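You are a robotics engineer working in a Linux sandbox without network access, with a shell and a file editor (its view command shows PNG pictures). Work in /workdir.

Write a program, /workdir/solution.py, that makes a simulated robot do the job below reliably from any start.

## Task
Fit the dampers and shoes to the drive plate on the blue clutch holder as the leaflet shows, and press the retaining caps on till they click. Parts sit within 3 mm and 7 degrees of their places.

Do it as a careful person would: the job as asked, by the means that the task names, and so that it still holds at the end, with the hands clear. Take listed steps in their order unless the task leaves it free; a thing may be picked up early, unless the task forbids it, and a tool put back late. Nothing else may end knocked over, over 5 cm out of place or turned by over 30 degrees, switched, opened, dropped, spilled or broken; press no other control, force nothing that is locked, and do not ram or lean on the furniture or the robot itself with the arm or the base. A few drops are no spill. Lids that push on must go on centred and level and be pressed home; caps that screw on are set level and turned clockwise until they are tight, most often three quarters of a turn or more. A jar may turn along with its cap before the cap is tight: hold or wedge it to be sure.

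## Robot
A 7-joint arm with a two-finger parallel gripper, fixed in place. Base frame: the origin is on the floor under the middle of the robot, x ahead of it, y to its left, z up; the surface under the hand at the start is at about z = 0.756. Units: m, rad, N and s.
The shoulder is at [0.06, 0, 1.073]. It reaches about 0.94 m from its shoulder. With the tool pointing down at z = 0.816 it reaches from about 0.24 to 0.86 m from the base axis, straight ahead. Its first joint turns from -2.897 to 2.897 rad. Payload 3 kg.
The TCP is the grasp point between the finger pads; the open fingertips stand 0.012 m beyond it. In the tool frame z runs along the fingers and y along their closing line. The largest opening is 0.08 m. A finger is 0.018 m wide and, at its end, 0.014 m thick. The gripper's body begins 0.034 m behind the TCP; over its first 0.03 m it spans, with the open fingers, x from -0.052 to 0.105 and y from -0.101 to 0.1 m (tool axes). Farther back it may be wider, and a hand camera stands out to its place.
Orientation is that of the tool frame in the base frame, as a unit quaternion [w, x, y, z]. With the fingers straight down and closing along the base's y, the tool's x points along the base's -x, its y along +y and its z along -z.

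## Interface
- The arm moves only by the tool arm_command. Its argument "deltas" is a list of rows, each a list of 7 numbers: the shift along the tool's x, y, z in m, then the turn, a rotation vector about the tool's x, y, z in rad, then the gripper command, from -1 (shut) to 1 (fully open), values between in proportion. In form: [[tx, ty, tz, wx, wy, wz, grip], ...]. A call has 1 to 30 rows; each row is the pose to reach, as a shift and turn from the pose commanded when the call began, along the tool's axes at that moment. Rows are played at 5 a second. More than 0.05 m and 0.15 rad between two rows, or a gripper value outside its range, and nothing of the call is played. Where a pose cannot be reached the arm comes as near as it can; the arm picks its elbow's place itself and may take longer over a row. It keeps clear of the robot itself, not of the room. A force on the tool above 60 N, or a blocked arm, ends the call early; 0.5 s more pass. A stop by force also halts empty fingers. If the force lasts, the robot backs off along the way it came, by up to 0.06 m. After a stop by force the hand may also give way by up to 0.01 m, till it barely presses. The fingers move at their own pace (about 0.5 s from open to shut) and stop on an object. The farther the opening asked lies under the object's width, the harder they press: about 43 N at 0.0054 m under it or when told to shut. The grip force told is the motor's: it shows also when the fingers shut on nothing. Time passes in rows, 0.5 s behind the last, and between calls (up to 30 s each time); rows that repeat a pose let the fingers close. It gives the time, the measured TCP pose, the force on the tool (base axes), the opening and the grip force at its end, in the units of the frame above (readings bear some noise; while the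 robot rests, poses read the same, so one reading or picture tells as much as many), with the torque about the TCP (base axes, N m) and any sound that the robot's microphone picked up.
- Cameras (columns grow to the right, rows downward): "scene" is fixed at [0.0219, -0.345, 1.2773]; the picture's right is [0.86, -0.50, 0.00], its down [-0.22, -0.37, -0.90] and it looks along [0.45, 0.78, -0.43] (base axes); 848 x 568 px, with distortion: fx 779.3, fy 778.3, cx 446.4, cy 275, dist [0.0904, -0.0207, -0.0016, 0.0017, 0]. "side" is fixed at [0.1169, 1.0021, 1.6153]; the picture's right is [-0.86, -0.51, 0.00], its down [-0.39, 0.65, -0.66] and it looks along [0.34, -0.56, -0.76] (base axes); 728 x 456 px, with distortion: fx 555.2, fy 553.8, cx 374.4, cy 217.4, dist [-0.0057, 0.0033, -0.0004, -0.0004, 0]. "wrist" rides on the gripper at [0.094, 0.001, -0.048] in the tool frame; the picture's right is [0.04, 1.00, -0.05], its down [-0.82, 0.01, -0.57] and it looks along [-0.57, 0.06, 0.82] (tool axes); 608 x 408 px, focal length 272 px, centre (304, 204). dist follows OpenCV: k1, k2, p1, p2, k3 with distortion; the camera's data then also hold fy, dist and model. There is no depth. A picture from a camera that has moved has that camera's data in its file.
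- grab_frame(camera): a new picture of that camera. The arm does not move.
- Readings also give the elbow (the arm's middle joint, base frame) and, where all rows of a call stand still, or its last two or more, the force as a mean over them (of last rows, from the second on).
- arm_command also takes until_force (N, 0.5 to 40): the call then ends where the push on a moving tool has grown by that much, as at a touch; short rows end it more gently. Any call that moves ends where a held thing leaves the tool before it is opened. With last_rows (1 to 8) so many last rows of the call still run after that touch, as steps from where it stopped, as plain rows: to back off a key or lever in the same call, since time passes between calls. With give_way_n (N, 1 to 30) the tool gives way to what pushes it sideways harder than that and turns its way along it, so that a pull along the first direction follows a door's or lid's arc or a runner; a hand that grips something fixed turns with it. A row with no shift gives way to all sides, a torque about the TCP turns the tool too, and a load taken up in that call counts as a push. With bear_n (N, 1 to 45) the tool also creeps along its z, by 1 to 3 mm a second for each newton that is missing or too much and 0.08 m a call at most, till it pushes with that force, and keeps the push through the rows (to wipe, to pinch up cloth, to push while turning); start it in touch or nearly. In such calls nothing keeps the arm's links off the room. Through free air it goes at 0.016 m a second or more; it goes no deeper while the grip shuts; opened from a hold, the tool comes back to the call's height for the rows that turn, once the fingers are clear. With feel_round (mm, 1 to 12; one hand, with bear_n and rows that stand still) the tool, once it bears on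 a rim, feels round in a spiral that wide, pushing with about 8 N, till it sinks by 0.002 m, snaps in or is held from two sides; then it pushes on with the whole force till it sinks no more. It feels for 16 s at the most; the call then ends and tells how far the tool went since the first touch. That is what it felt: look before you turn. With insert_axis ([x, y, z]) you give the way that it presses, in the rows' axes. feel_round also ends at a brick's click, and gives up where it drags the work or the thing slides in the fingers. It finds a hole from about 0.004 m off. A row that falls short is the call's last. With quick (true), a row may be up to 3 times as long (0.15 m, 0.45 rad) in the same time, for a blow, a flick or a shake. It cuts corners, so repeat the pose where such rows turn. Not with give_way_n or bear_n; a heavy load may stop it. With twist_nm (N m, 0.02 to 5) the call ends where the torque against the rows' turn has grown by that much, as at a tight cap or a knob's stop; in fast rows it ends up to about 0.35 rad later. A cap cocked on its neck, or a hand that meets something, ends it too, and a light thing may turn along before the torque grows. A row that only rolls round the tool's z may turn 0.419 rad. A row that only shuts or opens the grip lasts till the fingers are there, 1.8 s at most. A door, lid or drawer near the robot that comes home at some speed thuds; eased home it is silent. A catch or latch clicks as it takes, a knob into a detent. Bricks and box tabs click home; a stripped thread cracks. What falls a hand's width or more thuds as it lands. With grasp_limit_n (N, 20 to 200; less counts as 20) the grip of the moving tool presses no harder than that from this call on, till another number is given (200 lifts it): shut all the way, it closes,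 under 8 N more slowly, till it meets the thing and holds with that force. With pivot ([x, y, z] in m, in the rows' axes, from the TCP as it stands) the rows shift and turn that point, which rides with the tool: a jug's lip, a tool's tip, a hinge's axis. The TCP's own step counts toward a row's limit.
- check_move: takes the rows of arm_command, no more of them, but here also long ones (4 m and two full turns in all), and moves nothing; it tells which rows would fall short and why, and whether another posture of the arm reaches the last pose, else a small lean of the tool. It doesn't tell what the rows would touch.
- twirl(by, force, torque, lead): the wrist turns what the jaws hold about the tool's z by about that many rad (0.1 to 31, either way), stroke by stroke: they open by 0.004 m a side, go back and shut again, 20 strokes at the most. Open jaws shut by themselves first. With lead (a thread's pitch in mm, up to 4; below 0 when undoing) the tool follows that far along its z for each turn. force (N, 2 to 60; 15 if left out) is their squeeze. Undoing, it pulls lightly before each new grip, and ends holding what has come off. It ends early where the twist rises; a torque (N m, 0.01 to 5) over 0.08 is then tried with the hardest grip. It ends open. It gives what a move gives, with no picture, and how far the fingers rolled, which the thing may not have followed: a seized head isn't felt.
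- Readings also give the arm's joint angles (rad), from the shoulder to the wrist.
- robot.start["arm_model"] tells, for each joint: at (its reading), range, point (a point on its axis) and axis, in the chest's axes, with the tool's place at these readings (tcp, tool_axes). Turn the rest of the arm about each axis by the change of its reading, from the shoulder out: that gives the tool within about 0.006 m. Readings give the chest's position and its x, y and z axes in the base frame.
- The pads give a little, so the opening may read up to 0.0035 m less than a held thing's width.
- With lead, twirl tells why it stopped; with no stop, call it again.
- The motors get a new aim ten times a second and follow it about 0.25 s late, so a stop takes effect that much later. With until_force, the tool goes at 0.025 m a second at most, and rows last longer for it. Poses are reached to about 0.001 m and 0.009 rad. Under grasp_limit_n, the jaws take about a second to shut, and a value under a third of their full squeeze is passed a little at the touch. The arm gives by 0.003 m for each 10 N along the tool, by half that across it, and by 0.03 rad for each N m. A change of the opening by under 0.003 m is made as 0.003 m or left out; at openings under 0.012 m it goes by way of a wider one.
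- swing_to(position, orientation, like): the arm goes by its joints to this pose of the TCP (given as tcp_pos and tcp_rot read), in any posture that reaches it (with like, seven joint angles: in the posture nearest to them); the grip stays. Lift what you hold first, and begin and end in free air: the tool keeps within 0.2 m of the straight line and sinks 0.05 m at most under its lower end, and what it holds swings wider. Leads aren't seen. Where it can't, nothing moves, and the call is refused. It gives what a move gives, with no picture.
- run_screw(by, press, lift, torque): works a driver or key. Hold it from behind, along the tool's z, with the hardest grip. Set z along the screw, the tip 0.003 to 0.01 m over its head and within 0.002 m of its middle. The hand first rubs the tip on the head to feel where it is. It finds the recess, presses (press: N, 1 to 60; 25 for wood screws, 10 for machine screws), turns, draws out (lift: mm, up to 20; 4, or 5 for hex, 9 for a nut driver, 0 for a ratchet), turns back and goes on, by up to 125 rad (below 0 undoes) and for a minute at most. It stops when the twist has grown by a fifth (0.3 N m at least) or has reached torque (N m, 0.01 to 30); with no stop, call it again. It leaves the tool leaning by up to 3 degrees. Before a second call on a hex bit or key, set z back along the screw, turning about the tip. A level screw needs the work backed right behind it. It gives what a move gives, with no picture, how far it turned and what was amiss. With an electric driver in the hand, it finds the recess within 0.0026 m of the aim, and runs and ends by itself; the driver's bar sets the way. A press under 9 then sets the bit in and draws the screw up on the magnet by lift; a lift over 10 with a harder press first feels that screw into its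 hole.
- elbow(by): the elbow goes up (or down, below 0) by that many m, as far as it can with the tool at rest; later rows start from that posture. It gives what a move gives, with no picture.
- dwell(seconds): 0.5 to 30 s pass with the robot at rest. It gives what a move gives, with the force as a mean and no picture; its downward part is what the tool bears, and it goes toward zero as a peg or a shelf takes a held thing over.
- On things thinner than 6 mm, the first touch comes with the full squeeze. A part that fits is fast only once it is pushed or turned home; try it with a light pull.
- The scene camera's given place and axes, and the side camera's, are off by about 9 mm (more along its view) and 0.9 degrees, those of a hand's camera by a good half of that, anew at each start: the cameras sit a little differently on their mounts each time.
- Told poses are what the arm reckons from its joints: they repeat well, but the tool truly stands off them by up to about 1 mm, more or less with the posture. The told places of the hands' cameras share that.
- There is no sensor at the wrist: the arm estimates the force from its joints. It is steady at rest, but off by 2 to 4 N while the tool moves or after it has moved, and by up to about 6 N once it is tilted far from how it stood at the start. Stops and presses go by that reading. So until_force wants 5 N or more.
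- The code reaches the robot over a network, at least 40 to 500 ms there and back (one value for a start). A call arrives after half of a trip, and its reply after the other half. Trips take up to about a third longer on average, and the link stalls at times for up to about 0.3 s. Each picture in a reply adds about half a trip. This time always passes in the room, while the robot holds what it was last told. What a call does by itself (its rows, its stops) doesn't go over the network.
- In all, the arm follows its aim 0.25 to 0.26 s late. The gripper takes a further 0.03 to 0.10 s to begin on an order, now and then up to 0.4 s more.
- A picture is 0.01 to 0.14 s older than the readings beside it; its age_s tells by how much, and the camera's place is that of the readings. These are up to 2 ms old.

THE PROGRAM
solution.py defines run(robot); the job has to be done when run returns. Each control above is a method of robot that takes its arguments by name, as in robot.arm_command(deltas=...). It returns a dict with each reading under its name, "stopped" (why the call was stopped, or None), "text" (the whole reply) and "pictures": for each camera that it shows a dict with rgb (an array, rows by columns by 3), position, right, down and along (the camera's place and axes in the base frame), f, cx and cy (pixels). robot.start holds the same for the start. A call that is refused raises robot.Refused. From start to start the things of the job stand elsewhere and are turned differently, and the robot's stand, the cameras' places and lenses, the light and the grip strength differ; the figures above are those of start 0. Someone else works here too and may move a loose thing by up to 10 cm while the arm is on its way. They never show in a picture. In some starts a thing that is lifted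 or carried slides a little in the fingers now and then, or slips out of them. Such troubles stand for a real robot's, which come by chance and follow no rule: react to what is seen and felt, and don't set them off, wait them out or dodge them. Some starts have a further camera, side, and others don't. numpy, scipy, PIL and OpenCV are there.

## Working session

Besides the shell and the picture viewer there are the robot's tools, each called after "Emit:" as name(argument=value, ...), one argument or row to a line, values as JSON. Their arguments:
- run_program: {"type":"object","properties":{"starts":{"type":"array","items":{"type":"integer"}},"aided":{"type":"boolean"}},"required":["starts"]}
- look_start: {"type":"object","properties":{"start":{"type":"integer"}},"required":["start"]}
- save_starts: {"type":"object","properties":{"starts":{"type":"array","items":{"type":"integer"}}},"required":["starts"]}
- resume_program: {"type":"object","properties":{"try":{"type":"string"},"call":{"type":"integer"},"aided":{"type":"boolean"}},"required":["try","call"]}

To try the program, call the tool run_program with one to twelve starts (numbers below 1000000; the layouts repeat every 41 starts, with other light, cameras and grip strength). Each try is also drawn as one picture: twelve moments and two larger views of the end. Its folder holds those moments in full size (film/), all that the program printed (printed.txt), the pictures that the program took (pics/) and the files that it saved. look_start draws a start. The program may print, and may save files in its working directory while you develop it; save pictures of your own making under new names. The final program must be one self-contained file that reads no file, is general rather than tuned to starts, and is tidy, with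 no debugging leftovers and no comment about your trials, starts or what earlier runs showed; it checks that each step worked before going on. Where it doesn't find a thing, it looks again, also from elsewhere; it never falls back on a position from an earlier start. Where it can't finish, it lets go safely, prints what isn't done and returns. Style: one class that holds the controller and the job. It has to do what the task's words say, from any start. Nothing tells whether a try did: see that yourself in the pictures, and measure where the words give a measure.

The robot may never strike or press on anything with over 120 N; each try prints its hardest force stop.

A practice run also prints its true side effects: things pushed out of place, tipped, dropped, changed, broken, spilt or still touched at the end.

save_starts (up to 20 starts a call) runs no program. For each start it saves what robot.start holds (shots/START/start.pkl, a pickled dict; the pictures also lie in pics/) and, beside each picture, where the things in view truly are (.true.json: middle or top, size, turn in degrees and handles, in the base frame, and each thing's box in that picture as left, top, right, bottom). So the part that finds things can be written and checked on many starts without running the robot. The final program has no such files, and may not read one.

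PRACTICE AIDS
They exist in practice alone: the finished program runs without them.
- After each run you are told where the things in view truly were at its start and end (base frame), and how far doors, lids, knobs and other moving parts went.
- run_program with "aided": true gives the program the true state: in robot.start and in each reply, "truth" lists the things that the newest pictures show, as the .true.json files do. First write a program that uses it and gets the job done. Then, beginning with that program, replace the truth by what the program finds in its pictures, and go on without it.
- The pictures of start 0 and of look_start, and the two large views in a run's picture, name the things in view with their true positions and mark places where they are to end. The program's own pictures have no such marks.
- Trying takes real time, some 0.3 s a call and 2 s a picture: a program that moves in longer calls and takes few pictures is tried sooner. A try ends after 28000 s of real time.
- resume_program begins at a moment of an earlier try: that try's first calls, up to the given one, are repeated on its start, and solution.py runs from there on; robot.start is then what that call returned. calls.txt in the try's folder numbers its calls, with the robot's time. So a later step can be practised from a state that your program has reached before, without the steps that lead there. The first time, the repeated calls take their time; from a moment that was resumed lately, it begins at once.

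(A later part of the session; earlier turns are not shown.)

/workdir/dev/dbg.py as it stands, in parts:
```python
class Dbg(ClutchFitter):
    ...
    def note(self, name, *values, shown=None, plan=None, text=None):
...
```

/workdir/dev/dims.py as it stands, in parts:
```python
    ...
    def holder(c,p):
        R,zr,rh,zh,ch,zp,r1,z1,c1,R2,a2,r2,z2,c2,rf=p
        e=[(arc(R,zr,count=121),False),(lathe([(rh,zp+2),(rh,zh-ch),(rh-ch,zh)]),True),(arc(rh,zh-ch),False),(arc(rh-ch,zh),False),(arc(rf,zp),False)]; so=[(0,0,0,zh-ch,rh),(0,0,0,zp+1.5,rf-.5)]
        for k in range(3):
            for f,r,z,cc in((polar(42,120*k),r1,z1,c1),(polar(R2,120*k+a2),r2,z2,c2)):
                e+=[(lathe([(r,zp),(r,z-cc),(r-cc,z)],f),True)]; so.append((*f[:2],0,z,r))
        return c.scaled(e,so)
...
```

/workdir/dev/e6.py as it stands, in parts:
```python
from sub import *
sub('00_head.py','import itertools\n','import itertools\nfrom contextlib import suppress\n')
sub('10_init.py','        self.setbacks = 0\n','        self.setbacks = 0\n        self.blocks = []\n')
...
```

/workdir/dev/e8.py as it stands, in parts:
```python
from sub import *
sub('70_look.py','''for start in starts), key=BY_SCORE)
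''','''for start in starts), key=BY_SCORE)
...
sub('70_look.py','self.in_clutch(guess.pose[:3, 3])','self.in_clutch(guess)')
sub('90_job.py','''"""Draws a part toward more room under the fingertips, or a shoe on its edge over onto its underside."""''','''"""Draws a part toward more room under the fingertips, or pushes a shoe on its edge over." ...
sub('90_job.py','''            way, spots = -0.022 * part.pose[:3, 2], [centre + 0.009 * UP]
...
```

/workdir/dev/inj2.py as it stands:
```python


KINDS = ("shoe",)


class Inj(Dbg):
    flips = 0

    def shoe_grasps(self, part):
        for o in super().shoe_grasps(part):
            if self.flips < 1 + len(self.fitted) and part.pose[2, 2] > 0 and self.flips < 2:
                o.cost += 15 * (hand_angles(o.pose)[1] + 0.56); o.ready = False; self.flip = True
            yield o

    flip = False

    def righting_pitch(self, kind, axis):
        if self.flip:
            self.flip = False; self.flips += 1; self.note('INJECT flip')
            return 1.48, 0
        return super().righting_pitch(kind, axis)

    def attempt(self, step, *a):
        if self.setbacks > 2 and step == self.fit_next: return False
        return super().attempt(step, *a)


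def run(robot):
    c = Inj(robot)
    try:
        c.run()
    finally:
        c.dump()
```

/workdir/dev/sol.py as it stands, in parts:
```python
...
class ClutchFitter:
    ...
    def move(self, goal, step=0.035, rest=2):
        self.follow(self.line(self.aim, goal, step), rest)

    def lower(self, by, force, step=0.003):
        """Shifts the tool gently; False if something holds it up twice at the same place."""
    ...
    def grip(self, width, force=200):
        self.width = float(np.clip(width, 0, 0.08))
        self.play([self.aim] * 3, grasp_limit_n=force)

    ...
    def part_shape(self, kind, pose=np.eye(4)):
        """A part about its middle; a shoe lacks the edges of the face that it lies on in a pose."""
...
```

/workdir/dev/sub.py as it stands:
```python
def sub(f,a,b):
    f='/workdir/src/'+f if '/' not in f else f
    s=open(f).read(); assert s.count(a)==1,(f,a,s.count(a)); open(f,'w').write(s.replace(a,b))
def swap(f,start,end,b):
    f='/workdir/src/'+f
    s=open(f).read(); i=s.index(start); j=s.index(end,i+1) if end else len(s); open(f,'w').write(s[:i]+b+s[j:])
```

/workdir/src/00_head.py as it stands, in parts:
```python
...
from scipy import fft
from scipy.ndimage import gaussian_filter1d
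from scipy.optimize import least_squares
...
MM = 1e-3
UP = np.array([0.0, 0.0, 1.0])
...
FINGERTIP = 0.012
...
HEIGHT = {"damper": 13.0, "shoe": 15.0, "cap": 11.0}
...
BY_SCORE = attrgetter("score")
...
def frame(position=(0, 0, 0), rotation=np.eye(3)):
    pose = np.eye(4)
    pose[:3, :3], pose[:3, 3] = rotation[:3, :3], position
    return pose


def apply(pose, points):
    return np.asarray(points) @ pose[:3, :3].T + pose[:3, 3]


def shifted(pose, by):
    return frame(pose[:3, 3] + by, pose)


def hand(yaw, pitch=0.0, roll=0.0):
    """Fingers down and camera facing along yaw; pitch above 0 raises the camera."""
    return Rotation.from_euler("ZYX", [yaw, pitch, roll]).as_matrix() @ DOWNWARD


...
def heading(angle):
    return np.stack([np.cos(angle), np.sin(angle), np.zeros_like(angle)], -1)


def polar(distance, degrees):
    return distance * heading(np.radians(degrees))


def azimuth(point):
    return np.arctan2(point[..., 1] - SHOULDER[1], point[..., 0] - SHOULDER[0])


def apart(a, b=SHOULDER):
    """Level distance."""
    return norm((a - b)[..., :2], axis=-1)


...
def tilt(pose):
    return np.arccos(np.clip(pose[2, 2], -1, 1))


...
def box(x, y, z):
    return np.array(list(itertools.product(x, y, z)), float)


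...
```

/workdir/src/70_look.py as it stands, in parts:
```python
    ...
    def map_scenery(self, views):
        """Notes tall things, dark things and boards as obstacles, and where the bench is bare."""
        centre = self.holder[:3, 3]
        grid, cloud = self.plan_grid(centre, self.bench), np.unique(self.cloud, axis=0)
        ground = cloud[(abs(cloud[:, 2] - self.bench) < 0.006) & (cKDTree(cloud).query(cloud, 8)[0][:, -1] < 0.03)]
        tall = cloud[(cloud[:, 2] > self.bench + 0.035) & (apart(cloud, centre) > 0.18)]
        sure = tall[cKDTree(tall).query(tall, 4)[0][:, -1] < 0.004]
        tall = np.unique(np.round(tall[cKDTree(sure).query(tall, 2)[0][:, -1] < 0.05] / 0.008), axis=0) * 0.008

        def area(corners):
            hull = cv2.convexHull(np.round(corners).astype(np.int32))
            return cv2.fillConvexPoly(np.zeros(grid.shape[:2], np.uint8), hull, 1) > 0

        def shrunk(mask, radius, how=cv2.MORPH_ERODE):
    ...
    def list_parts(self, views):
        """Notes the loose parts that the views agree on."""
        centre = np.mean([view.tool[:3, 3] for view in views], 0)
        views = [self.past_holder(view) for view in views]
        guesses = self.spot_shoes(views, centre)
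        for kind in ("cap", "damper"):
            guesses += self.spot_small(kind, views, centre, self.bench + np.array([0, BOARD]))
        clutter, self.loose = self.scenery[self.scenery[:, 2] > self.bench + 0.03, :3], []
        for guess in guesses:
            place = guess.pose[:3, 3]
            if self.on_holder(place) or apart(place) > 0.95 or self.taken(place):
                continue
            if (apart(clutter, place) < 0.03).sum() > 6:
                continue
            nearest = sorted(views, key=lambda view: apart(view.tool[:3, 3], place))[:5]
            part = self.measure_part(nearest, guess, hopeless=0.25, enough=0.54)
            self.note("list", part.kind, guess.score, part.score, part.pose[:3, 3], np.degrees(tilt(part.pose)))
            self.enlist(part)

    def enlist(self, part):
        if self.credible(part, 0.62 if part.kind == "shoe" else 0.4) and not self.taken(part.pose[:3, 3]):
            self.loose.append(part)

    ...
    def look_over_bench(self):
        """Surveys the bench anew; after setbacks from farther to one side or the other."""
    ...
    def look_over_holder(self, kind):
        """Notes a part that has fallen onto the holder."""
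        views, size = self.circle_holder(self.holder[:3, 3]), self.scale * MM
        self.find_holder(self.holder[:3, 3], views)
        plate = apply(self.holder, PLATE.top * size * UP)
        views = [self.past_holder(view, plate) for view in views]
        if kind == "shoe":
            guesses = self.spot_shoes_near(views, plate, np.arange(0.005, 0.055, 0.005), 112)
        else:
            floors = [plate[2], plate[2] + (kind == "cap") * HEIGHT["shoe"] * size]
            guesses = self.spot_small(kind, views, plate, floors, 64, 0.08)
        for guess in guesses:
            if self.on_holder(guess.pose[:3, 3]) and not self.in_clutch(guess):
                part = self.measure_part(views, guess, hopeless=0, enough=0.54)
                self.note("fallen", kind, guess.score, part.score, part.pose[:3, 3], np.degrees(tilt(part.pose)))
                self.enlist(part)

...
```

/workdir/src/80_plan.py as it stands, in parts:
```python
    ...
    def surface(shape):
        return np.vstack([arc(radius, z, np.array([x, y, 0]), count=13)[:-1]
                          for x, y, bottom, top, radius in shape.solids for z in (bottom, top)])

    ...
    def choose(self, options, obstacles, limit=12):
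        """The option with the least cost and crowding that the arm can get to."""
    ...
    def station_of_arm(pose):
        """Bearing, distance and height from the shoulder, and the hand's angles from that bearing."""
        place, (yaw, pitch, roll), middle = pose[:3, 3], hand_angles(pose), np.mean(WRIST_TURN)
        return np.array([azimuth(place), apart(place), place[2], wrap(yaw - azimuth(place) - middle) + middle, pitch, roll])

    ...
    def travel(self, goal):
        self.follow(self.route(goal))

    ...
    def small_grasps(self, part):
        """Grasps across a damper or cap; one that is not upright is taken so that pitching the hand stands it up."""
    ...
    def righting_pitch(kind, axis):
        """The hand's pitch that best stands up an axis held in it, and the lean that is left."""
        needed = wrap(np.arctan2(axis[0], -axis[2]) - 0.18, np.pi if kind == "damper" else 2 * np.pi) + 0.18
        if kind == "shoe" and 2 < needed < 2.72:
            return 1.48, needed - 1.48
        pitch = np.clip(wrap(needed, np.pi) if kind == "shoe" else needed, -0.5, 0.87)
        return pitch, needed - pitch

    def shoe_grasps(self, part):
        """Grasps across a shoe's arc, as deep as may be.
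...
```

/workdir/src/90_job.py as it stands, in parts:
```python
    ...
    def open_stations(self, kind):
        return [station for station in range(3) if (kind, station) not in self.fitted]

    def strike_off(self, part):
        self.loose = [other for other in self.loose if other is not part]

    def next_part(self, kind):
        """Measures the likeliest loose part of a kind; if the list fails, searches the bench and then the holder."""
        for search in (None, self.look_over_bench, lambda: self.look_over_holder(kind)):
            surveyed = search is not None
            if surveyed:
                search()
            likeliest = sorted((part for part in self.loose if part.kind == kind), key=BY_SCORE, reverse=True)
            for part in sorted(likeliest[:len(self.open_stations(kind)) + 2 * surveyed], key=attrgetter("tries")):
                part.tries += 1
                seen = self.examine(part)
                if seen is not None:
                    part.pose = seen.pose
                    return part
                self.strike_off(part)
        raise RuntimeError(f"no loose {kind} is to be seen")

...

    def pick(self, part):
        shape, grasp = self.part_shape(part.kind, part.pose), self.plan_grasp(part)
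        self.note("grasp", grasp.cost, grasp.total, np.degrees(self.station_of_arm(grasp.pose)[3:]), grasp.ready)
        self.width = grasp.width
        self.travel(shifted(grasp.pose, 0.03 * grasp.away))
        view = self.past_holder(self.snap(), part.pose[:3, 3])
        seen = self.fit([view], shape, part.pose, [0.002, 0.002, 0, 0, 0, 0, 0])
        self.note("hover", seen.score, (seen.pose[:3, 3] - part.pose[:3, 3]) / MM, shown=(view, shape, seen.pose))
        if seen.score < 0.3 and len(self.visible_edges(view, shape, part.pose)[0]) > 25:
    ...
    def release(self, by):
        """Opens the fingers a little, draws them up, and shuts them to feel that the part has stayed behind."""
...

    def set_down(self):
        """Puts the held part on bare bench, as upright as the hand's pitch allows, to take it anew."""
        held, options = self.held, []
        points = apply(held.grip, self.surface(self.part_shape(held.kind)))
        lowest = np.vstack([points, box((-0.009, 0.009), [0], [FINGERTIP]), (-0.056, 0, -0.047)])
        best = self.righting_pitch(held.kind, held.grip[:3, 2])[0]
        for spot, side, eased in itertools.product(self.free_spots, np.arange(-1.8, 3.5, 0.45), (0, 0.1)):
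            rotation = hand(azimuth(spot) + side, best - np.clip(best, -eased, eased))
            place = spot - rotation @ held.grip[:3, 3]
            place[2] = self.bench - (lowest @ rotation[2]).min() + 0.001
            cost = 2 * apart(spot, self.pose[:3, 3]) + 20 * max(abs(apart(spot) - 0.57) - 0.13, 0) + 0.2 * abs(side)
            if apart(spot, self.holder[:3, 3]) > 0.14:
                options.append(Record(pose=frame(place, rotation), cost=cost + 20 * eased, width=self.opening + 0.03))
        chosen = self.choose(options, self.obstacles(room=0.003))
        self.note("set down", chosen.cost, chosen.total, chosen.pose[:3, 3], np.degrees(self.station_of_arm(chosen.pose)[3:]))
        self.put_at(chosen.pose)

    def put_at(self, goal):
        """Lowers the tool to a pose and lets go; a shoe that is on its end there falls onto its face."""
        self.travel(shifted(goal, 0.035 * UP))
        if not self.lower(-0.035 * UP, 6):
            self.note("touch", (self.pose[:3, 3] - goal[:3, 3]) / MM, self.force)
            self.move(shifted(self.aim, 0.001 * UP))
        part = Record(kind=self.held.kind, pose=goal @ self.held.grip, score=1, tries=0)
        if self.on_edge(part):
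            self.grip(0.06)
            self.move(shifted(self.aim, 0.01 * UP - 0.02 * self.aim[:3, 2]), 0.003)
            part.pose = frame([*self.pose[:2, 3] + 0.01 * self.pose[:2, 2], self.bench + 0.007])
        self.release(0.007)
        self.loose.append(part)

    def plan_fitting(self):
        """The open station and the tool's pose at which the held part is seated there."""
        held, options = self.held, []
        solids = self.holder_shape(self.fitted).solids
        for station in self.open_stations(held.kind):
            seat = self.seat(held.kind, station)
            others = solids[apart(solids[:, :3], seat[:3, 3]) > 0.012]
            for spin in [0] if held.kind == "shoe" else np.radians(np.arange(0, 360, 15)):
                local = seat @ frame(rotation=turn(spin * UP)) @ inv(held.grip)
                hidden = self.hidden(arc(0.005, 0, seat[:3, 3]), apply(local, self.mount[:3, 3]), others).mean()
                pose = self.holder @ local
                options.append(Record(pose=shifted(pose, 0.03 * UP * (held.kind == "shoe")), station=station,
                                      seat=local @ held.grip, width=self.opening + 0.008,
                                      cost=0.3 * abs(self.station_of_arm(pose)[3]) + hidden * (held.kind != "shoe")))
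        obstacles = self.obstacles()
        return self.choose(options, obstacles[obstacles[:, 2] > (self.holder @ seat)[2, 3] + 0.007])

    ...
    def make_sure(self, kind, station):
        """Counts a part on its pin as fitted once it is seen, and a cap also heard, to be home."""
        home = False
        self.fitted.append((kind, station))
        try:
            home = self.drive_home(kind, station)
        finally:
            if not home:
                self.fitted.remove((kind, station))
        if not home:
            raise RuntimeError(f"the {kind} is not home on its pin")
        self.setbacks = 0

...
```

View /workdir/dev/o.png

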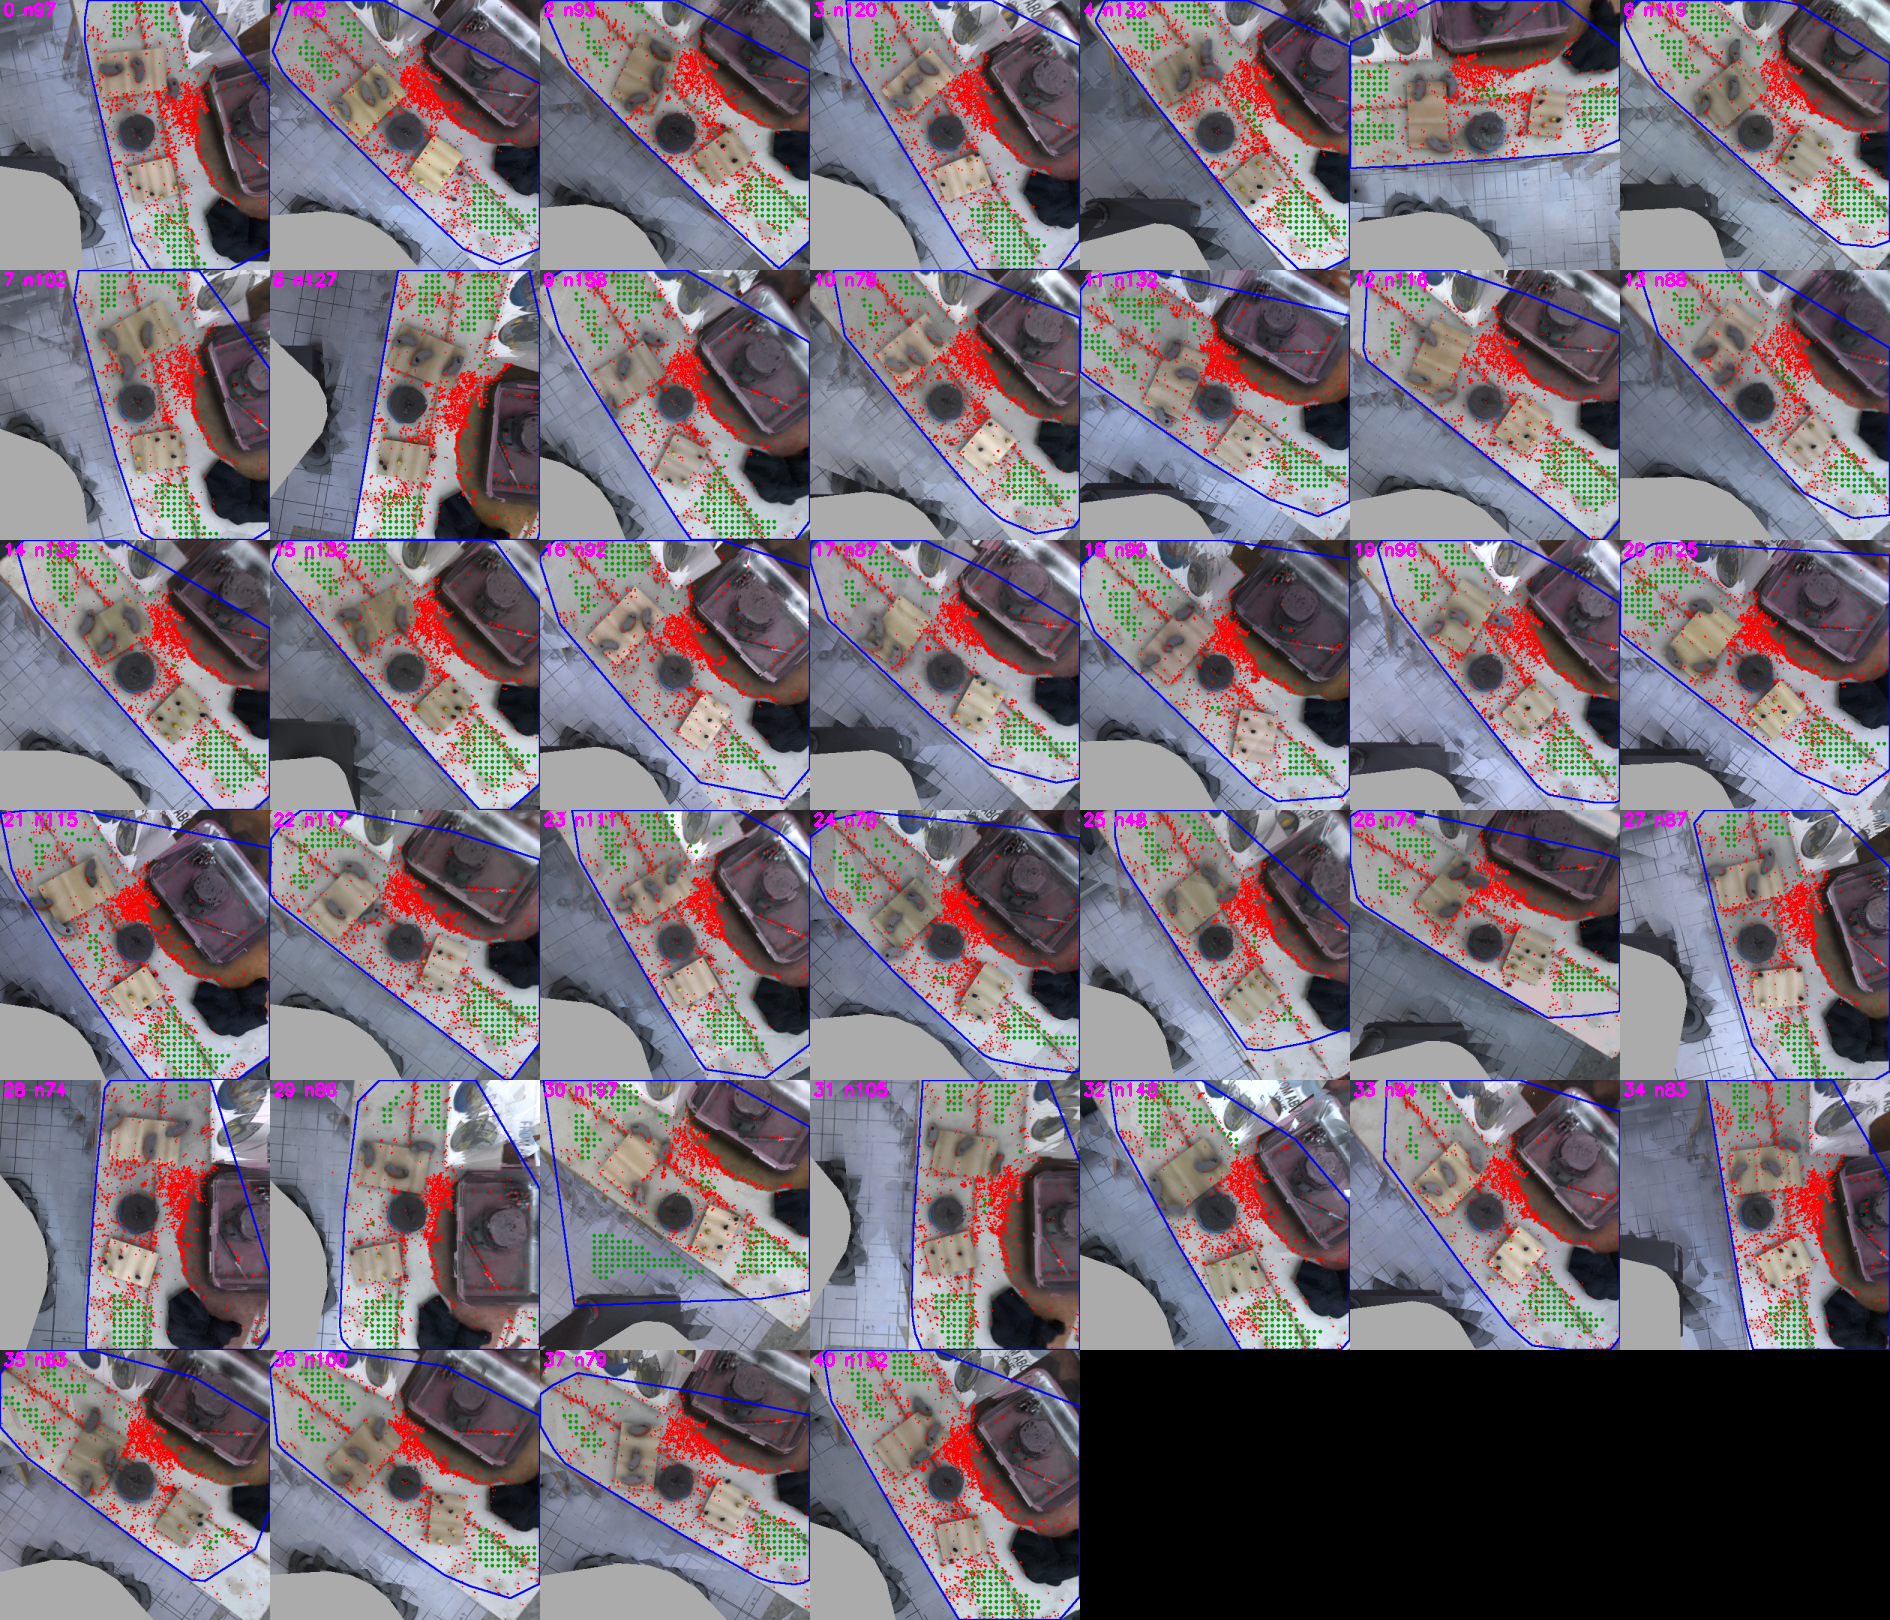

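```bash
cd /workdir/dev; cat > e9.py <<'EOF'
from sub import *
sub('00_head.py','from scipy.ndimage','from scipy.cluster.hierarchy import fclusterdata\nfrom scipy.ndimage')
sub('70_look.py','''        tall = cloud[(cloud[:, 2] > self.bench + 0.035)''','''        group = fclusterdata(ground, 0.08, "distance")
        ground = ground[group == np.bincount(group).argmax()]
        tall = cloud[(cloud[:, 2] > self.bench + 0.035)''')
# shoe on its edge
open('/workdir/src/80_plan.py','a').write('''
    def face_grasps(self, part):
        """Grasps from above by the faces of a shoe that stands on its edge."""
        across = np.arctan2(part.pose[1, 2], part.pose[0, 2]) + np.pi / 2
        for yaw, aside, gap in itertools.product((across, across + np.pi), (0, 0.012, -0.012), (0.016, 0.006)):
            place = part.pose[:3, 3] + FINGERTIP * UP + aside * heading(across)
            yield Record(pose=frame(place, hand(yaw)), ready=False, away=UP, gap=gap, spare=0.003,
                         width=HEIGHT["shoe"] * self.scale * MM + gap, cost=50 * abs(aside) + (gap < 0.016))
''')
swap('90_job.py','    def next_part(','    def pick(','''    def candidates(self, kind):
        return sorted((part for part in self.loose if part.kind == kind), key=BY_SCORE, reverse=True)

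    def next_part(self, kind):
        """Measures the likeliest loose part of a kind; if the list fails, searches the bench and the holder."""
        needed, on_holder = len(self.open_stations(kind)), False
        for stage in range(3):
            if stage == 1:
                self.look_over_bench()
            if stage and not on_holder and (stage == 2 or len(self.candidates(kind)) < needed):
                self.look_over_holder(kind)
                on_holder = True
            for part in sorted(self.candidates(kind)[:needed + 2 * (stage > 0)], key=attrgetter("tries")):
                part.tries += 1
                seen = self.examine(part)
                if seen is not None:
                    part.pose = seen.pose
                    return part
                self.strike_off(part)
        raise RuntimeError(f"no loose {kind} is to be seen")

    def plan_grasp(self, part):
        """The best grasp of a part; setbacks allow tighter ones, and every third has a cramped part nudged."""
        obstacles = self.obstacles(without=part)
        foot = apply(part.pose, self.surface(self.part_shape(part.kind)))[:, 2].min()
        obstacles = obstacles[obstacles[:, 2] > foot + 0.004]
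        if part.kind == "shoe":
            options = self.face_grasps(part) if self.on_edge(part) else self.shoe_grasps(part)
        else:
            options = self.small_grasps(part)
        if self.setbacks % 3 < 2:
            return self.choose(options, obstacles, limit=7 + 5 * self.setbacks)
        with suppress(LookupError):
            return self.choose(options, obstacles, limit=4)
        self.nudge(part, obstacles)
        raise RuntimeError(f"the {part.kind} had to be nudged")

    @staticmethod
    def on_edge(part):
        return part.kind == "shoe" and abs(part.pose[2, 2]) < 0.6

    def nudge(self, part, obstacles):
        """Draws a part toward more room under the fingertips."""
        centre, points = part.pose[:3, 3], apply(part.pose, self.surface(self.part_shape(part.kind)))
        around, shares = cKDTree(obstacles[:, :2]), np.linspace(0, 1, 5)[:, None]

        def room(way):
            gaps = around.query((points[:, None] + shares * way)[..., :2])[0].min(0)
            return np.sqrt(gaps.clip(0, 0.012)).sum() + 0.3 * way @ heading(azimuth(centre))

        way = max(polar(0.018, np.arange(0, 360, 15)), key=room)
        spots = points[points[:, 2] > points[:, 2].max() - 0.003]
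        options = [Record(pose=frame(spot + FINGERTIP * UP, hand(yaw)), cost=50 * apart(spot, centre), width=0)
                   for spot in [spots.mean(0), *spots] for yaw in azimuth(centre) + np.arange(-1.5, 3.2, 0.3)]
        taller = obstacles[obstacles[:, 2] > spots[0][2] - 0.001]
        pose = self.choose(options, np.vstack(taller[:, None] - shares * np.r_[way, 0])).pose
        self.grip(0)
        self.travel(shifted(pose, 0.03 * UP))
        self.lower(-0.035 * UP, 5)
        self.note("nudge", way / MM, (self.pose[:3, 3] - pose[:3, 3]) / MM, (pose[:3, 3] - centre) / MM, self.force)
        self.move(shifted(self.aim, way), 0.002)
        self.move(shifted(self.aim, 0.035 * UP), 0.005)
        part.pose, part.score, self.blocks = shifted(part.pose, 0.7 * way), 1, []

''')
sub('70_look.py','''np.degrees(tilt(part.pose)))
                self.enlist(part)

    def examine''','''np.degrees(tilt(part.pose)))
                part.tries = -3
                self.enlist(part)

    def examine''')
sub('70_look.py','"""Notes a part that has fallen onto the holder."""','"""Notes a part that has fallen onto the holder, to be tried before the others."""')
sub('90_job.py','''            if not home:
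                self.fitted.remove((kind, station))
''','''            if not home:
                self.fitted.remove((kind, station))
                self.loose = []
''')
swap('90_job.py','    def set_down(','    def plan_fitting(','''    def set_down(self):
        """Puts the held part well within bare bench, as upright as the hand's lean allows, to take it anew."""
        held, options = self.held, []
        axis, points = held.grip[:3, 2], apply(held.grip, self.surface(self.part_shape(held.kind)))
        lowest = np.vstack([points, box((-0.009, 0.009), [0], [FINGERTIP]), (-0.056, 0, -0.047),
                            box([0], (-0.106, 0.106), [-0.034])])
        if held.kind == "shoe" and abs(axis[1]) > 0.8:
            leans = [(0, -0.56 * np.sign(axis[1]))]
        else:
            pitch = self.righting_pitch(held.kind, axis)[0]
            leans = [(pitch, 0), (pitch - np.clip(pitch, -0.1, 0.1), 0)]
        for spot in self.free_spots[apart(self.free_spots, self.holder[:3, 3]) > 0.14]:
            cost = 2 * apart(spot, self.pose[:3, 3]) + 20 * max(abs(apart(spot) - 0.57) - 0.13, 0)
            cost -= 0.05 * (apart(self.free_spots, spot) < 0.05).sum()
            for side, (eased, lean) in itertools.product(np.arange(-1.8, 3.5, 0.45), enumerate(leans)):
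                rotation = hand(azimuth(spot) + side, *lean)
                place = spot - rotation @ held.grip[:3, 3]
                place[2] = self.bench - (lowest @ rotation[2]).min() + 0.001
                options.append(Record(pose=frame(place, rotation), cost=cost + 0.2 * abs(side) + 2 * eased,
                                      width=self.opening + (0.004 if lean[1] else 0.03)))
        chosen = self.choose(options, self.obstacles(room=0.003))
        self.note("set down", chosen.cost, chosen.total, chosen.pose[:3, 3], np.degrees(self.station_of_arm(chosen.pose)[3:]), (chosen.pose @ held.grip)[2, 2])
        self.put_at(chosen.pose)

    def put_at(self, goal):
        """Lowers the tool to a pose and lets go; a shoe that leans there falls toward the hand, onto its face."""
        self.travel(shifted(goal, 0.035 * UP))
        if not self.lower(-0.035 * UP, 6):
            self.note("touch", (self.pose[:3, 3] - goal[:3, 3]) / MM, self.force)
            self.move(shifted(self.aim, 0.001 * UP))
        part = Record(kind=self.held.kind, pose=goal @ self.held.grip, score=1, tries=0)
        if self.on_edge(part):
            by_faces = abs(self.held.grip[1, 2]) > 0.8
            self.grip(self.opening + 0.005 if by_faces else 0.06)
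            self.move(shifted(self.aim, 0.01 * UP * (not by_faces) - 0.02 * self.aim[:3, 2]), 0.003)
            part.pose = frame([*self.pose[:2, 3] + 0.01 * self.pose[:2, 2], self.bench + 0.007])
        self.release(0.007)
        self.loose.append(part)

''')
EOF
python e9.py; python - <<'EOF'
from h import *
for s in (1,-1): print((hand(0.3,0,-0.56*s)@[0,s,0]))
EOF
python q16.py; python - <<'EOF'
import cv2
im=cv2.imread('/workdir/dev/o.png'); cv2.imwrite('/workdir/dev/o.png',cv2.resize(im,None,fx=.6,fy=.6,interpolation=cv2.INTER_AREA))
EOF
```

```text
[-0.25   0.809 -0.531]
[ 0.25  -0.809 -0.531]
```

View /workdir/dev/o.png

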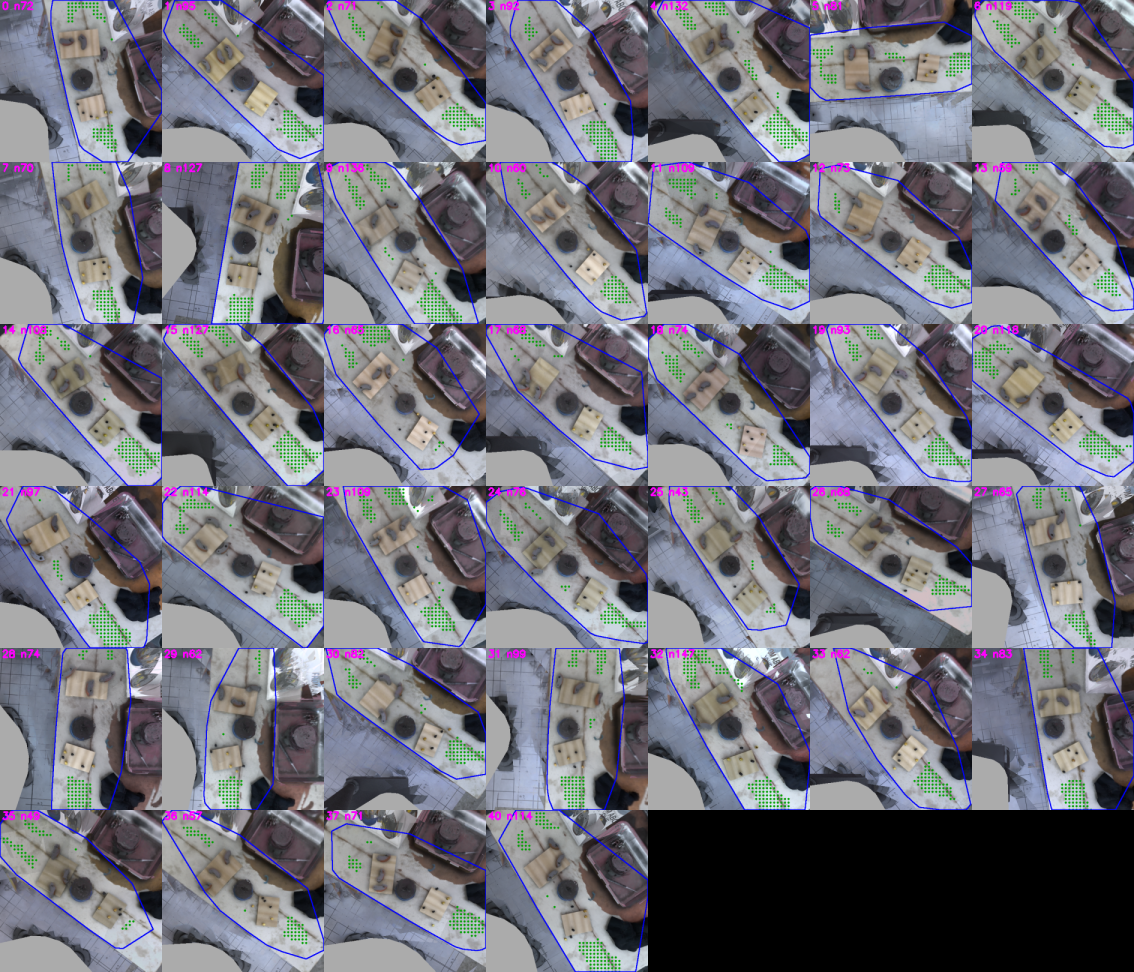

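```bash
cd /workdir/dev; python - <<'EOF'
from sub import *
sub('90_job.py','(0, -0.56 * np.sign(axis[1]))','(0, 0.56 * np.sign(axis[1]))')
sub('70_look.py','fclusterdata(ground, 0.08,','fclusterdata(ground, 0.1,')
sub('/workdir/dev/inj2.py','KINDS = ("shoe",)','KINDS = ("damper", "shoe")')
EOF
cd ..; dev/mk.sh dev/dbg.py dev/inj2.py
```

```text
(no output)
```

Emit:
run_program(
  starts=[28,34,30,37],
  aided=true,
)

```text
start 28: the program ran to its end; ended at 1217 s after 497 calls; force stops 0; side effects: none; picture: runs/029_start28/film.png
truly, at the start (base frame, m): clutch holder middle [0.684, 0.178, 0.791], turned -33.0 degrees; rubber damper middle [0.69, -0.029, 0.774], turned 165.0 degrees; clutch shoe middle [0.606, 0.486, 0.773], turned -98.0 degrees; rubber damper middle [0.582, 0.022, 0.774], turned 130.0 degrees; clutch shoe middle [0.731, 0.401, 0.774], turned 131.0 degrees; rubber damper middle [0.634, 0.036, 0.774], turned 122.0 degrees; clutch shoe middle [0.823, 0.463, 0.774], turned -100.0 degrees; retaining cap middle [0.754, -0.03, 0.763], turned 112.0 degrees; retaining cap middle [0.599, -0.009, 0.773], turned -102.0 degrees; retaining cap middle [0.594, 0.05, 0.773], turned -174.0 degrees
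truly, at the end (base frame, m): clutch holder middle [0.683, 0.178, 0.791], turned -32.0 degrees; rubber damper middle [0.655, 0.211, 0.805], turned -105.0 degrees; clutch shoe middle [0.717, 0.166, 0.806], turned -62.0 degrees; rubber damper middle [0.669, 0.138, 0.805], turned 96.0 degrees; clutch shoe middle [0.677, 0.214, 0.806], turned 57.0 degrees; rubber damper middle [0.725, 0.186, 0.805], turned 100.0 degrees; clutch shoe middle [0.656, 0.155, 0.806], turned 179.0 degrees; retaining cap middle [0.754, -0.03, 0.763], turned 112.0 degrees; retaining cap middle [0.599, -0.009, 0.773], turned -102.0 degrees; retaining cap middle [0.594, 0.05, 0.773], turned -174.0 degrees; damper board middle [0.665, 0.017, 0.762], turned -108.0 degrees
Setback: the part slipped out of the fingers.
Setback: the part slipped out of the fingers.
All dampers, shoes and caps are fitted.

start 34: the program ran to its end; ended at 861 s after 446 calls; force stops 0; side effects: none; picture: runs/029_start34/film.png
truly, at the start (base frame, m): clutch holder middle [0.447, 0.3, 0.789], turned 149.0 degrees; rubber damper middle [0.504, 0.062, 0.774], turned -79.0 degrees; clutch shoe middle [0.391, 0.438, 0.776], turned 100.0 degrees; rubber damper middle [0.529, 0.18, 0.774], turned -98.0 degrees; clutch shoe middle [0.497, 0.45, 0.776], turned 16.0 degrees; rubber damper middle [0.575, 0.165, 0.774], turned -74.0 degrees; clutch shoe middle [0.556, 0.523, 0.776], turned 35.0 degrees; retaining cap middle [0.556, 0.125, 0.773], turned 60.0 degrees; retaining cap middle [0.616, 0.065, 0.764], turned -1.0 degrees; retaining cap middle [0.427, 0.131, 0.764], turned -161.0 degrees; shoe board middle [0.481, 0.452, 0.764], turned -83.0 degrees
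truly, at the end (base frame, m): clutch holder middle [0.447, 0.3, 0.789], turned 150.0 degrees; rubber damper middle [0.472, 0.272, 0.8], turned 0.0 degrees; clutch shoe middle [0.416, 0.31, 0.801], turned 119.0 degrees; rubber damper middle [0.41, 0.292, 0.8], turned -143.0 degrees; clutch shoe middle [0.471, 0.321, 0.801], turned 0.0 degrees; rubber damper middle [0.459, 0.336, 0.8], turned -47.0 degrees; clutch shoe middle [0.454, 0.268, 0.801], turned -120.0 degrees; retaining cap middle [0.556, 0.125, 0.773], turned 60.0 degrees; retaining cap middle [0.616, 0.065, 0.764], turned -1.0 degrees; retaining cap middle [0.427, 0.131, 0.764], turned -161.0 degrees; shoe board middle [0.481, 0.452, 0.764], turned -83.0 degrees; damper board middle [0.547, 0.141, 0.763], turned -62.0 degrees; broken clip middle [0.661, 0.264, 0.76], turned -120.0 degrees
All dampers, shoes and caps are fitted.

start 30: the program ran to its end; ended at 1208 s after 497 calls; force stops 0; side effects: none; picture: runs/029_start30/film.png
truly, at the start (base frame, m): clutch holder middle [0.142, 0.499, 0.782], turned 77.0 degrees; rubber damper middle [0.288, 0.39, 0.767], turned 34.0 degrees; clutch shoe middle [0.017, 0.567, 0.764], turned -29.0 degrees; rubber damper middle [0.344, 0.482, 0.767], turned 17.0 degrees; clutch shoe middle [0.104, 0.707, 0.767], turned -62.0 degrees; rubber damper middle [0.308, 0.455, 0.767], turned -124.0 degrees; clutch shoe middle [0.03, 0.766, 0.767], turned 21.0 degrees; retaining cap middle [0.238, 0.382, 0.766], turned -34.0 degrees; retaining cap middle [0.25, 0.442, 0.766], turned 177.0 degrees; retaining cap middle [0.391, 0.498, 0.755], turned 178.0 degrees; shoe board middle [0.003, 0.683, 0.755], turned -40.0 degrees; damper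 board middle [0.277, 0.437, 0.755], turned -22.0 degrees; broken clip middle [0.27, 0.679, 0.752], turned -61.0 degrees
truly, at the end (base frame, m): clutch holder middle [0.139, 0.499, 0.782], turned 77.0 degrees; rubber damper middle [0.179, 0.498, 0.794], turned 112.0 degrees; clutch shoe middle [0.14, 0.534, 0.796], turned 46.0 degrees; rubber damper middle [0.118, 0.465, 0.794], turned -9.0 degrees; clutch shoe middle [0.168, 0.481, 0.796], turned -74.0 degrees; rubber damper middle [0.12, 0.535, 0.794], turned -108.0 degrees; clutch shoe middle [0.409, 0.37, 0.772], turned -90.0 degrees; retaining cap middle [0.238, 0.383, 0.766], turned -34.0 degrees; retaining cap middle [0.249, 0.442, 0.766], turned 177.0 degrees; retaining cap middle [0.391, 0.498, 0.755], turned 178.0 degrees; damper board middle [0.277, 0.437, 0.755], turned -22.0 degrees; shoe board middle [0.003, 0.683, 0.755], turned -40.0 degrees; broken clip middle [0.27, 0.679, 0.752], turned -61.0 degrees
Setback: no loose shoe is to be seen.
Setback: no loose shoe is to be seen.
Setback: no loose shoe is to be seen.
Not done: 1 shoe(s) not fitted.

start 37: the program ran to its end; ended at 992 s after 477 calls; force stops 0; side effects: none; picture: runs/029_start37/film.png
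truly, at the start (base frame, m): clutch holder middle [0.226, 0.637, 0.785], turned -11.0 degrees; rubber damper middle [0.381, 0.521, 0.771], turned 98.0 degrees; clutch shoe middle [0.086, 0.651, 0.773], turned -124.0 degrees; rubber damper middle [0.399, 0.646, 0.771], turned 2.0 degrees; clutch shoe middle [0.089, 0.717, 0.773], turned -58.0 degrees; rubber damper middle [0.328, 0.542, 0.771], turned 42.0 degrees; clutch shoe middle [0.105, 0.816, 0.773], turned -121.0 degrees; retaining cap middle [0.435, 0.569, 0.77], turned -68.0 degrees; retaining cap middle [0.461, 0.593, 0.77], turned 133.0 degrees; retaining cap middle [0.383, 0.445, 0.76], turned -163.0 degrees; shoe board middle [0.1, 0.733, 0.76], turned -7.0 degrees; damper board middle [0.397, 0.564, 0.76], turned -27.0 degrees
truly, at the end (base frame, m): clutch holder middle [0.223, 0.64, 0.785], turned -7.0 degrees; rubber damper middle [0.255, 0.662, 0.797], turned 45.0 degrees; clutch shoe middle [0.256, 0.642, 0.798], turned -38.0 degrees; rubber damper middle [0.226, 0.602, 0.797], turned 18.0 degrees; clutch shoe middle [0.632, 0.439, 0.775], turned 28.0 degrees; rubber damper middle [0.189, 0.657, 0.797], turned 89.0 degrees; clutch shoe middle [0.209, 0.611, 0.798], turned -158.0 degrees; retaining cap middle [0.435, 0.569, 0.77], turned -68.0 degrees; retaining cap middle [0.461, 0.593, 0.77], turned 133.0 degrees; retaining cap middle [0.383, 0.445, 0.76], turned -163.0 degrees; damper board middle [0.397, 0.564, 0.76], turned -27.0 degrees
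Setback: no loose shoe is to be seen.
Setback: no loose shoe is to be seen.
Setback: no loose shoe is to be seen.
Not done: 1 shoe(s) not fitted.
```

```bash
cd /workdir; for s in 28 34 30 37; do echo == $s; sed -n '/INJECT flip/,$p' runs/029_start$s/notes.txt | grep -E "INJECT|set down|examine|SETBACK|SLIP" | head -32 | cut -c1-110; done
```

```text
== 28
414 INJECT flip 
414 set down 0.45 0.45 [ 0.665 -0.172  0.809] [-75.3  84.8   0. ] -0.37
462 examine shoe 0.47 [ 0.664 -0.158  0.777] 89.64 T[ 5.   4.5 -0.3] 90 #58
491 examine shoe 0.66 [ 0.67  -0.152  0.776] 89.98 T[-0.3 -0.4  0.2] 90 #60
541 set down -0.97 -0.97 [ 0.677 -0.185  0.787] [ -0.6   0.  -32.1] 0.53
572 examine shoe 0.16 [ 0.681 -0.192  0.784] 91.55 T[ -9.8 -12.5 -22.7] 0 #63
602 examine shoe 0.15 [ 0.684 -0.191  0.781] 91.61 T[-13.2 -13.1 -20. ] 0 #65
646 examine shoe 0.82 [0.728 0.402 0.774] 0.42 T[-0.2 -0.8 -0.4] 0 #67
662 INJECT flip 
662 set down 0.32 0.32 [ 0.679 -0.164  0.809] [-76.4  84.8   0. ] -0.45
709 examine shoe 0.22 [ 0.679 -0.174  0.773] 92.40 T[ 26.4 -12.4 -11.7] 180 #70
738 examine shoe 0.21 [ 0.691 -0.179  0.777] 90.86 T[ 15.1  -8.3 -15.2] 180 #72
783 examine shoe 0.78 [0.608 0.483 0.774] 14.03 T[ 0.2  0.2 -0.3] 14 #74
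901 examine shoe 0.85 [ 0.671 -0.208  0.765] 0.51 T[-0.4 -0.   0.3] 0 #91
917 set down -0.23 -0.23 [ 0.642 -0.263  0.788] [ 0.6 -0.4  0. ] 0.97
942 examine shoe 0.85 [ 0.636 -0.251  0.764] 0.44 T[-0.1 -0.5  0.7] 0 #94
1000 examine shoe 0.77 [ 0.708 -0.183  0.764] 179.40 T[-0.2 -0.8  0.8] 180 #101
1016 examine shoe 0.78 [ 0.708 -0.183  0.764] 179.24 T[-0.3 -0.8  0.9] 180 #103
1035 set down 0.13 0.13 [ 0.638 -0.262  0.809] [-76.6  84.8   0. ] 0.37
1037 SLIP shoe from holder 365 height 115
1037 SETBACK the part slipped out of the fingers
1114 examine shoe 0.85 [ 0.729 -0.223  0.765] 0.34 T[0.1 0.  0.3] 0 #116
== 34
246 INJECT flip 
246 set down 0.23 0.23 [ 0.554 -0.044  0.811] [-75.8  84.8   0. ] -0.45
288 examine shoe -0.01 [ 0.558 -0.05   0.768] 5.77 T[ 16.5 -23.3  -2.8] 180 #44
301 examine shoe -0.01 [ 0.56  -0.05   0.763] 5.84 T[ 14.7 -23.5   2.4] 180 #46
312 examine shoe 0.81 [0.499 0.452 0.776] 0.65 T[-0.2  1.5 -0.1] 0 #48
326 INJECT flip 
326 set down 0.19 0.19 [ 0.554 -0.044  0.811] [-75.8  84.8   0. ] -0.45
365 examine shoe 0.66 [ 0.556 -0.05   0.775] 89.03 T[0.5 1.1 0.5] 90 #51
384 examine shoe 0.64 [ 0.556 -0.05   0.775] 89.01 T[0.5 0.8 0. ] 90 #53
411 set down -0.99 -0.99 [ 0.578 -0.064  0.787] [ -0.7   0.  -32.1] 0.55
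439 examine shoe 0.24 [ 0.568 -0.053  0.773] 95.42 T[ 10.1 -20.1   3.5] 0 #56
463 examine shoe 0.21 [ 0.568 -0.053  0.773] 95.06 T[ 10.7 -20.2   3.2] 0 #58
505 examine shoe 0.83 [0.557 0.525 0.776] 0.26 T[-0.6  1.2 -0.3] 0 #60
660 examine shoe 0.85 [ 0.577 -0.077  0.78 ] 0.79 T[1.  0.5 0.3] 0 #83
749 examine shoe 0.77 [ 0.571 -0.074  0.766] 179.96 T[ 0.6  1.4 -0.6] 180 #100
762 examine shoe 0.77 [ 0.571 -0.074  0.765] 179.77 T[ 0.3  1.3 -0.4] 180 #102
778 set down -0.19 -0.19 [ 0.585 -0.137  0.811] [-51.1  84.8   0. ] 0.37
810 examine shoe 0.85 [ 0.598 -0.152  0.765] 0.25 T[ 1.   0.5 -0.4] 0 #105
== 30
277 INJECT flip 
277 set down 0.09 0.09 [0.419 0.359 0.802] [-75.9  84.8  -0. ] -0.09
313 examine shoe 0.73 [0.414 0.345 0.767] 90.45 T[ 0.3 -0.7  1. ] 90 #45
332 examine shoe 0.70 [0.414 0.345 0.768] 90.30 T[ 0.4 -0.4  0.5] 90 #47
359 set down -0.97 -0.97 [0.448 0.354 0.778] [ -0.7  -0.  -32.1] 0.53
386 examine shoe 0.22 [0.437 0.335 0.768] 89.11 T[ 20.1   3.7 -13.4] 0 #50
412 examine shoe 0.17 [0.439 0.338 0.767] 84.96 T[ 18.2   0.2 -12.4] 0 #52
454 examine shoe 0.76 [0.031 0.769 0.767] 0.42 T[0.6 0.2 0.1] 0 #54
465 INJECT flip 
465 set down 0.27 0.27 [0.422 0.352 0.802] [-75.1  84.8  -0. ] -0.37
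505 examine shoe 0.37 [0.409 0.36  0.767] 89.63 T[ 0.1 10.   1.1] 90 #57
530 examine shoe 0.47 [0.408 0.367 0.768] 90.09 T[0.7 3.4 0.8] 90 #59
571 examine shoe 0.79 [0.107 0.706 0.767] 0.58 T[ 0.6 -0.5  0.3] 0 #61
724 examine shoe 0.81 [0.462 0.338 0.757] 0.67 T[ 0.3 -0.4 -0. ] 0 #84
852 SETBACK no loose shoe is to be seen
959 examine shoe 0.33 [0.288 0.247 0.778] 90.06 T[-49.8 135.7 -11.6] 0 #117
991 examine shoe 0.23 [0.294 0.272 0.773] 92.74 T[-55.9 111.3  -7.2] 0 #119
1044 SETBACK no loose shoe is to be seen
1168 SETBACK no loose shoe is to be seen
== 37
241 INJECT flip 
241 set down 0.23 0.23 [0.545 0.455 0.807] [-76.   84.8  -0. ] -0.45
274 examine shoe 0.80 [0.563 0.462 0.762] 179.45 T[0.2 1.  0.2] 180 #44
287 examine shoe 0.79 [0.563 0.462 0.762] 179.45 T[0.3 0.8 0.2] 180 #46
304 set down -0.75 -0.75 [0.566 0.445 0.807] [-76.6  84.8  -0. ] 0.46
338 examine shoe 0.13 [0.574 0.424 0.783] 84.83 T[ 47.3  17.2 -11.5] 90 #49
364 examine shoe 0.16 [0.581 0.422 0.774] 91.05 T[40.  19.1 -2.9] 90 #51
404 examine shoe 0.75 [0.106 0.813 0.772] 0.12 T[-0.2 -0.5  0.6] 0 #53
418 INJECT flip 
418 set down 0.32 0.32 [0.544 0.456 0.807] [-76.2  84.8  -0. ] -0.45
452 examine shoe 0.20 [0.547 0.443 0.785] 93.53 T[-23.8 -15.7 -26.1] 0 #56
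478 examine shoe 0.18 [0.547 0.444 0.783] 93.82 T[-23.9 -17.3 -24.9] 0 #58
518 examine shoe 0.77 [0.087 0.648 0.773] 0.65 T[-0.2 -0.6  0.4] 0 #60
659 examine shoe 0.87 [0.526 0.426 0.762] 0.47 T[0.5 0.3 0.1] 0 #83
761 SETBACK no loose shoe is to be seen
857 SETBACK no loose shoe is to be seen
952 SETBACK no loose shoe is to be seen
```

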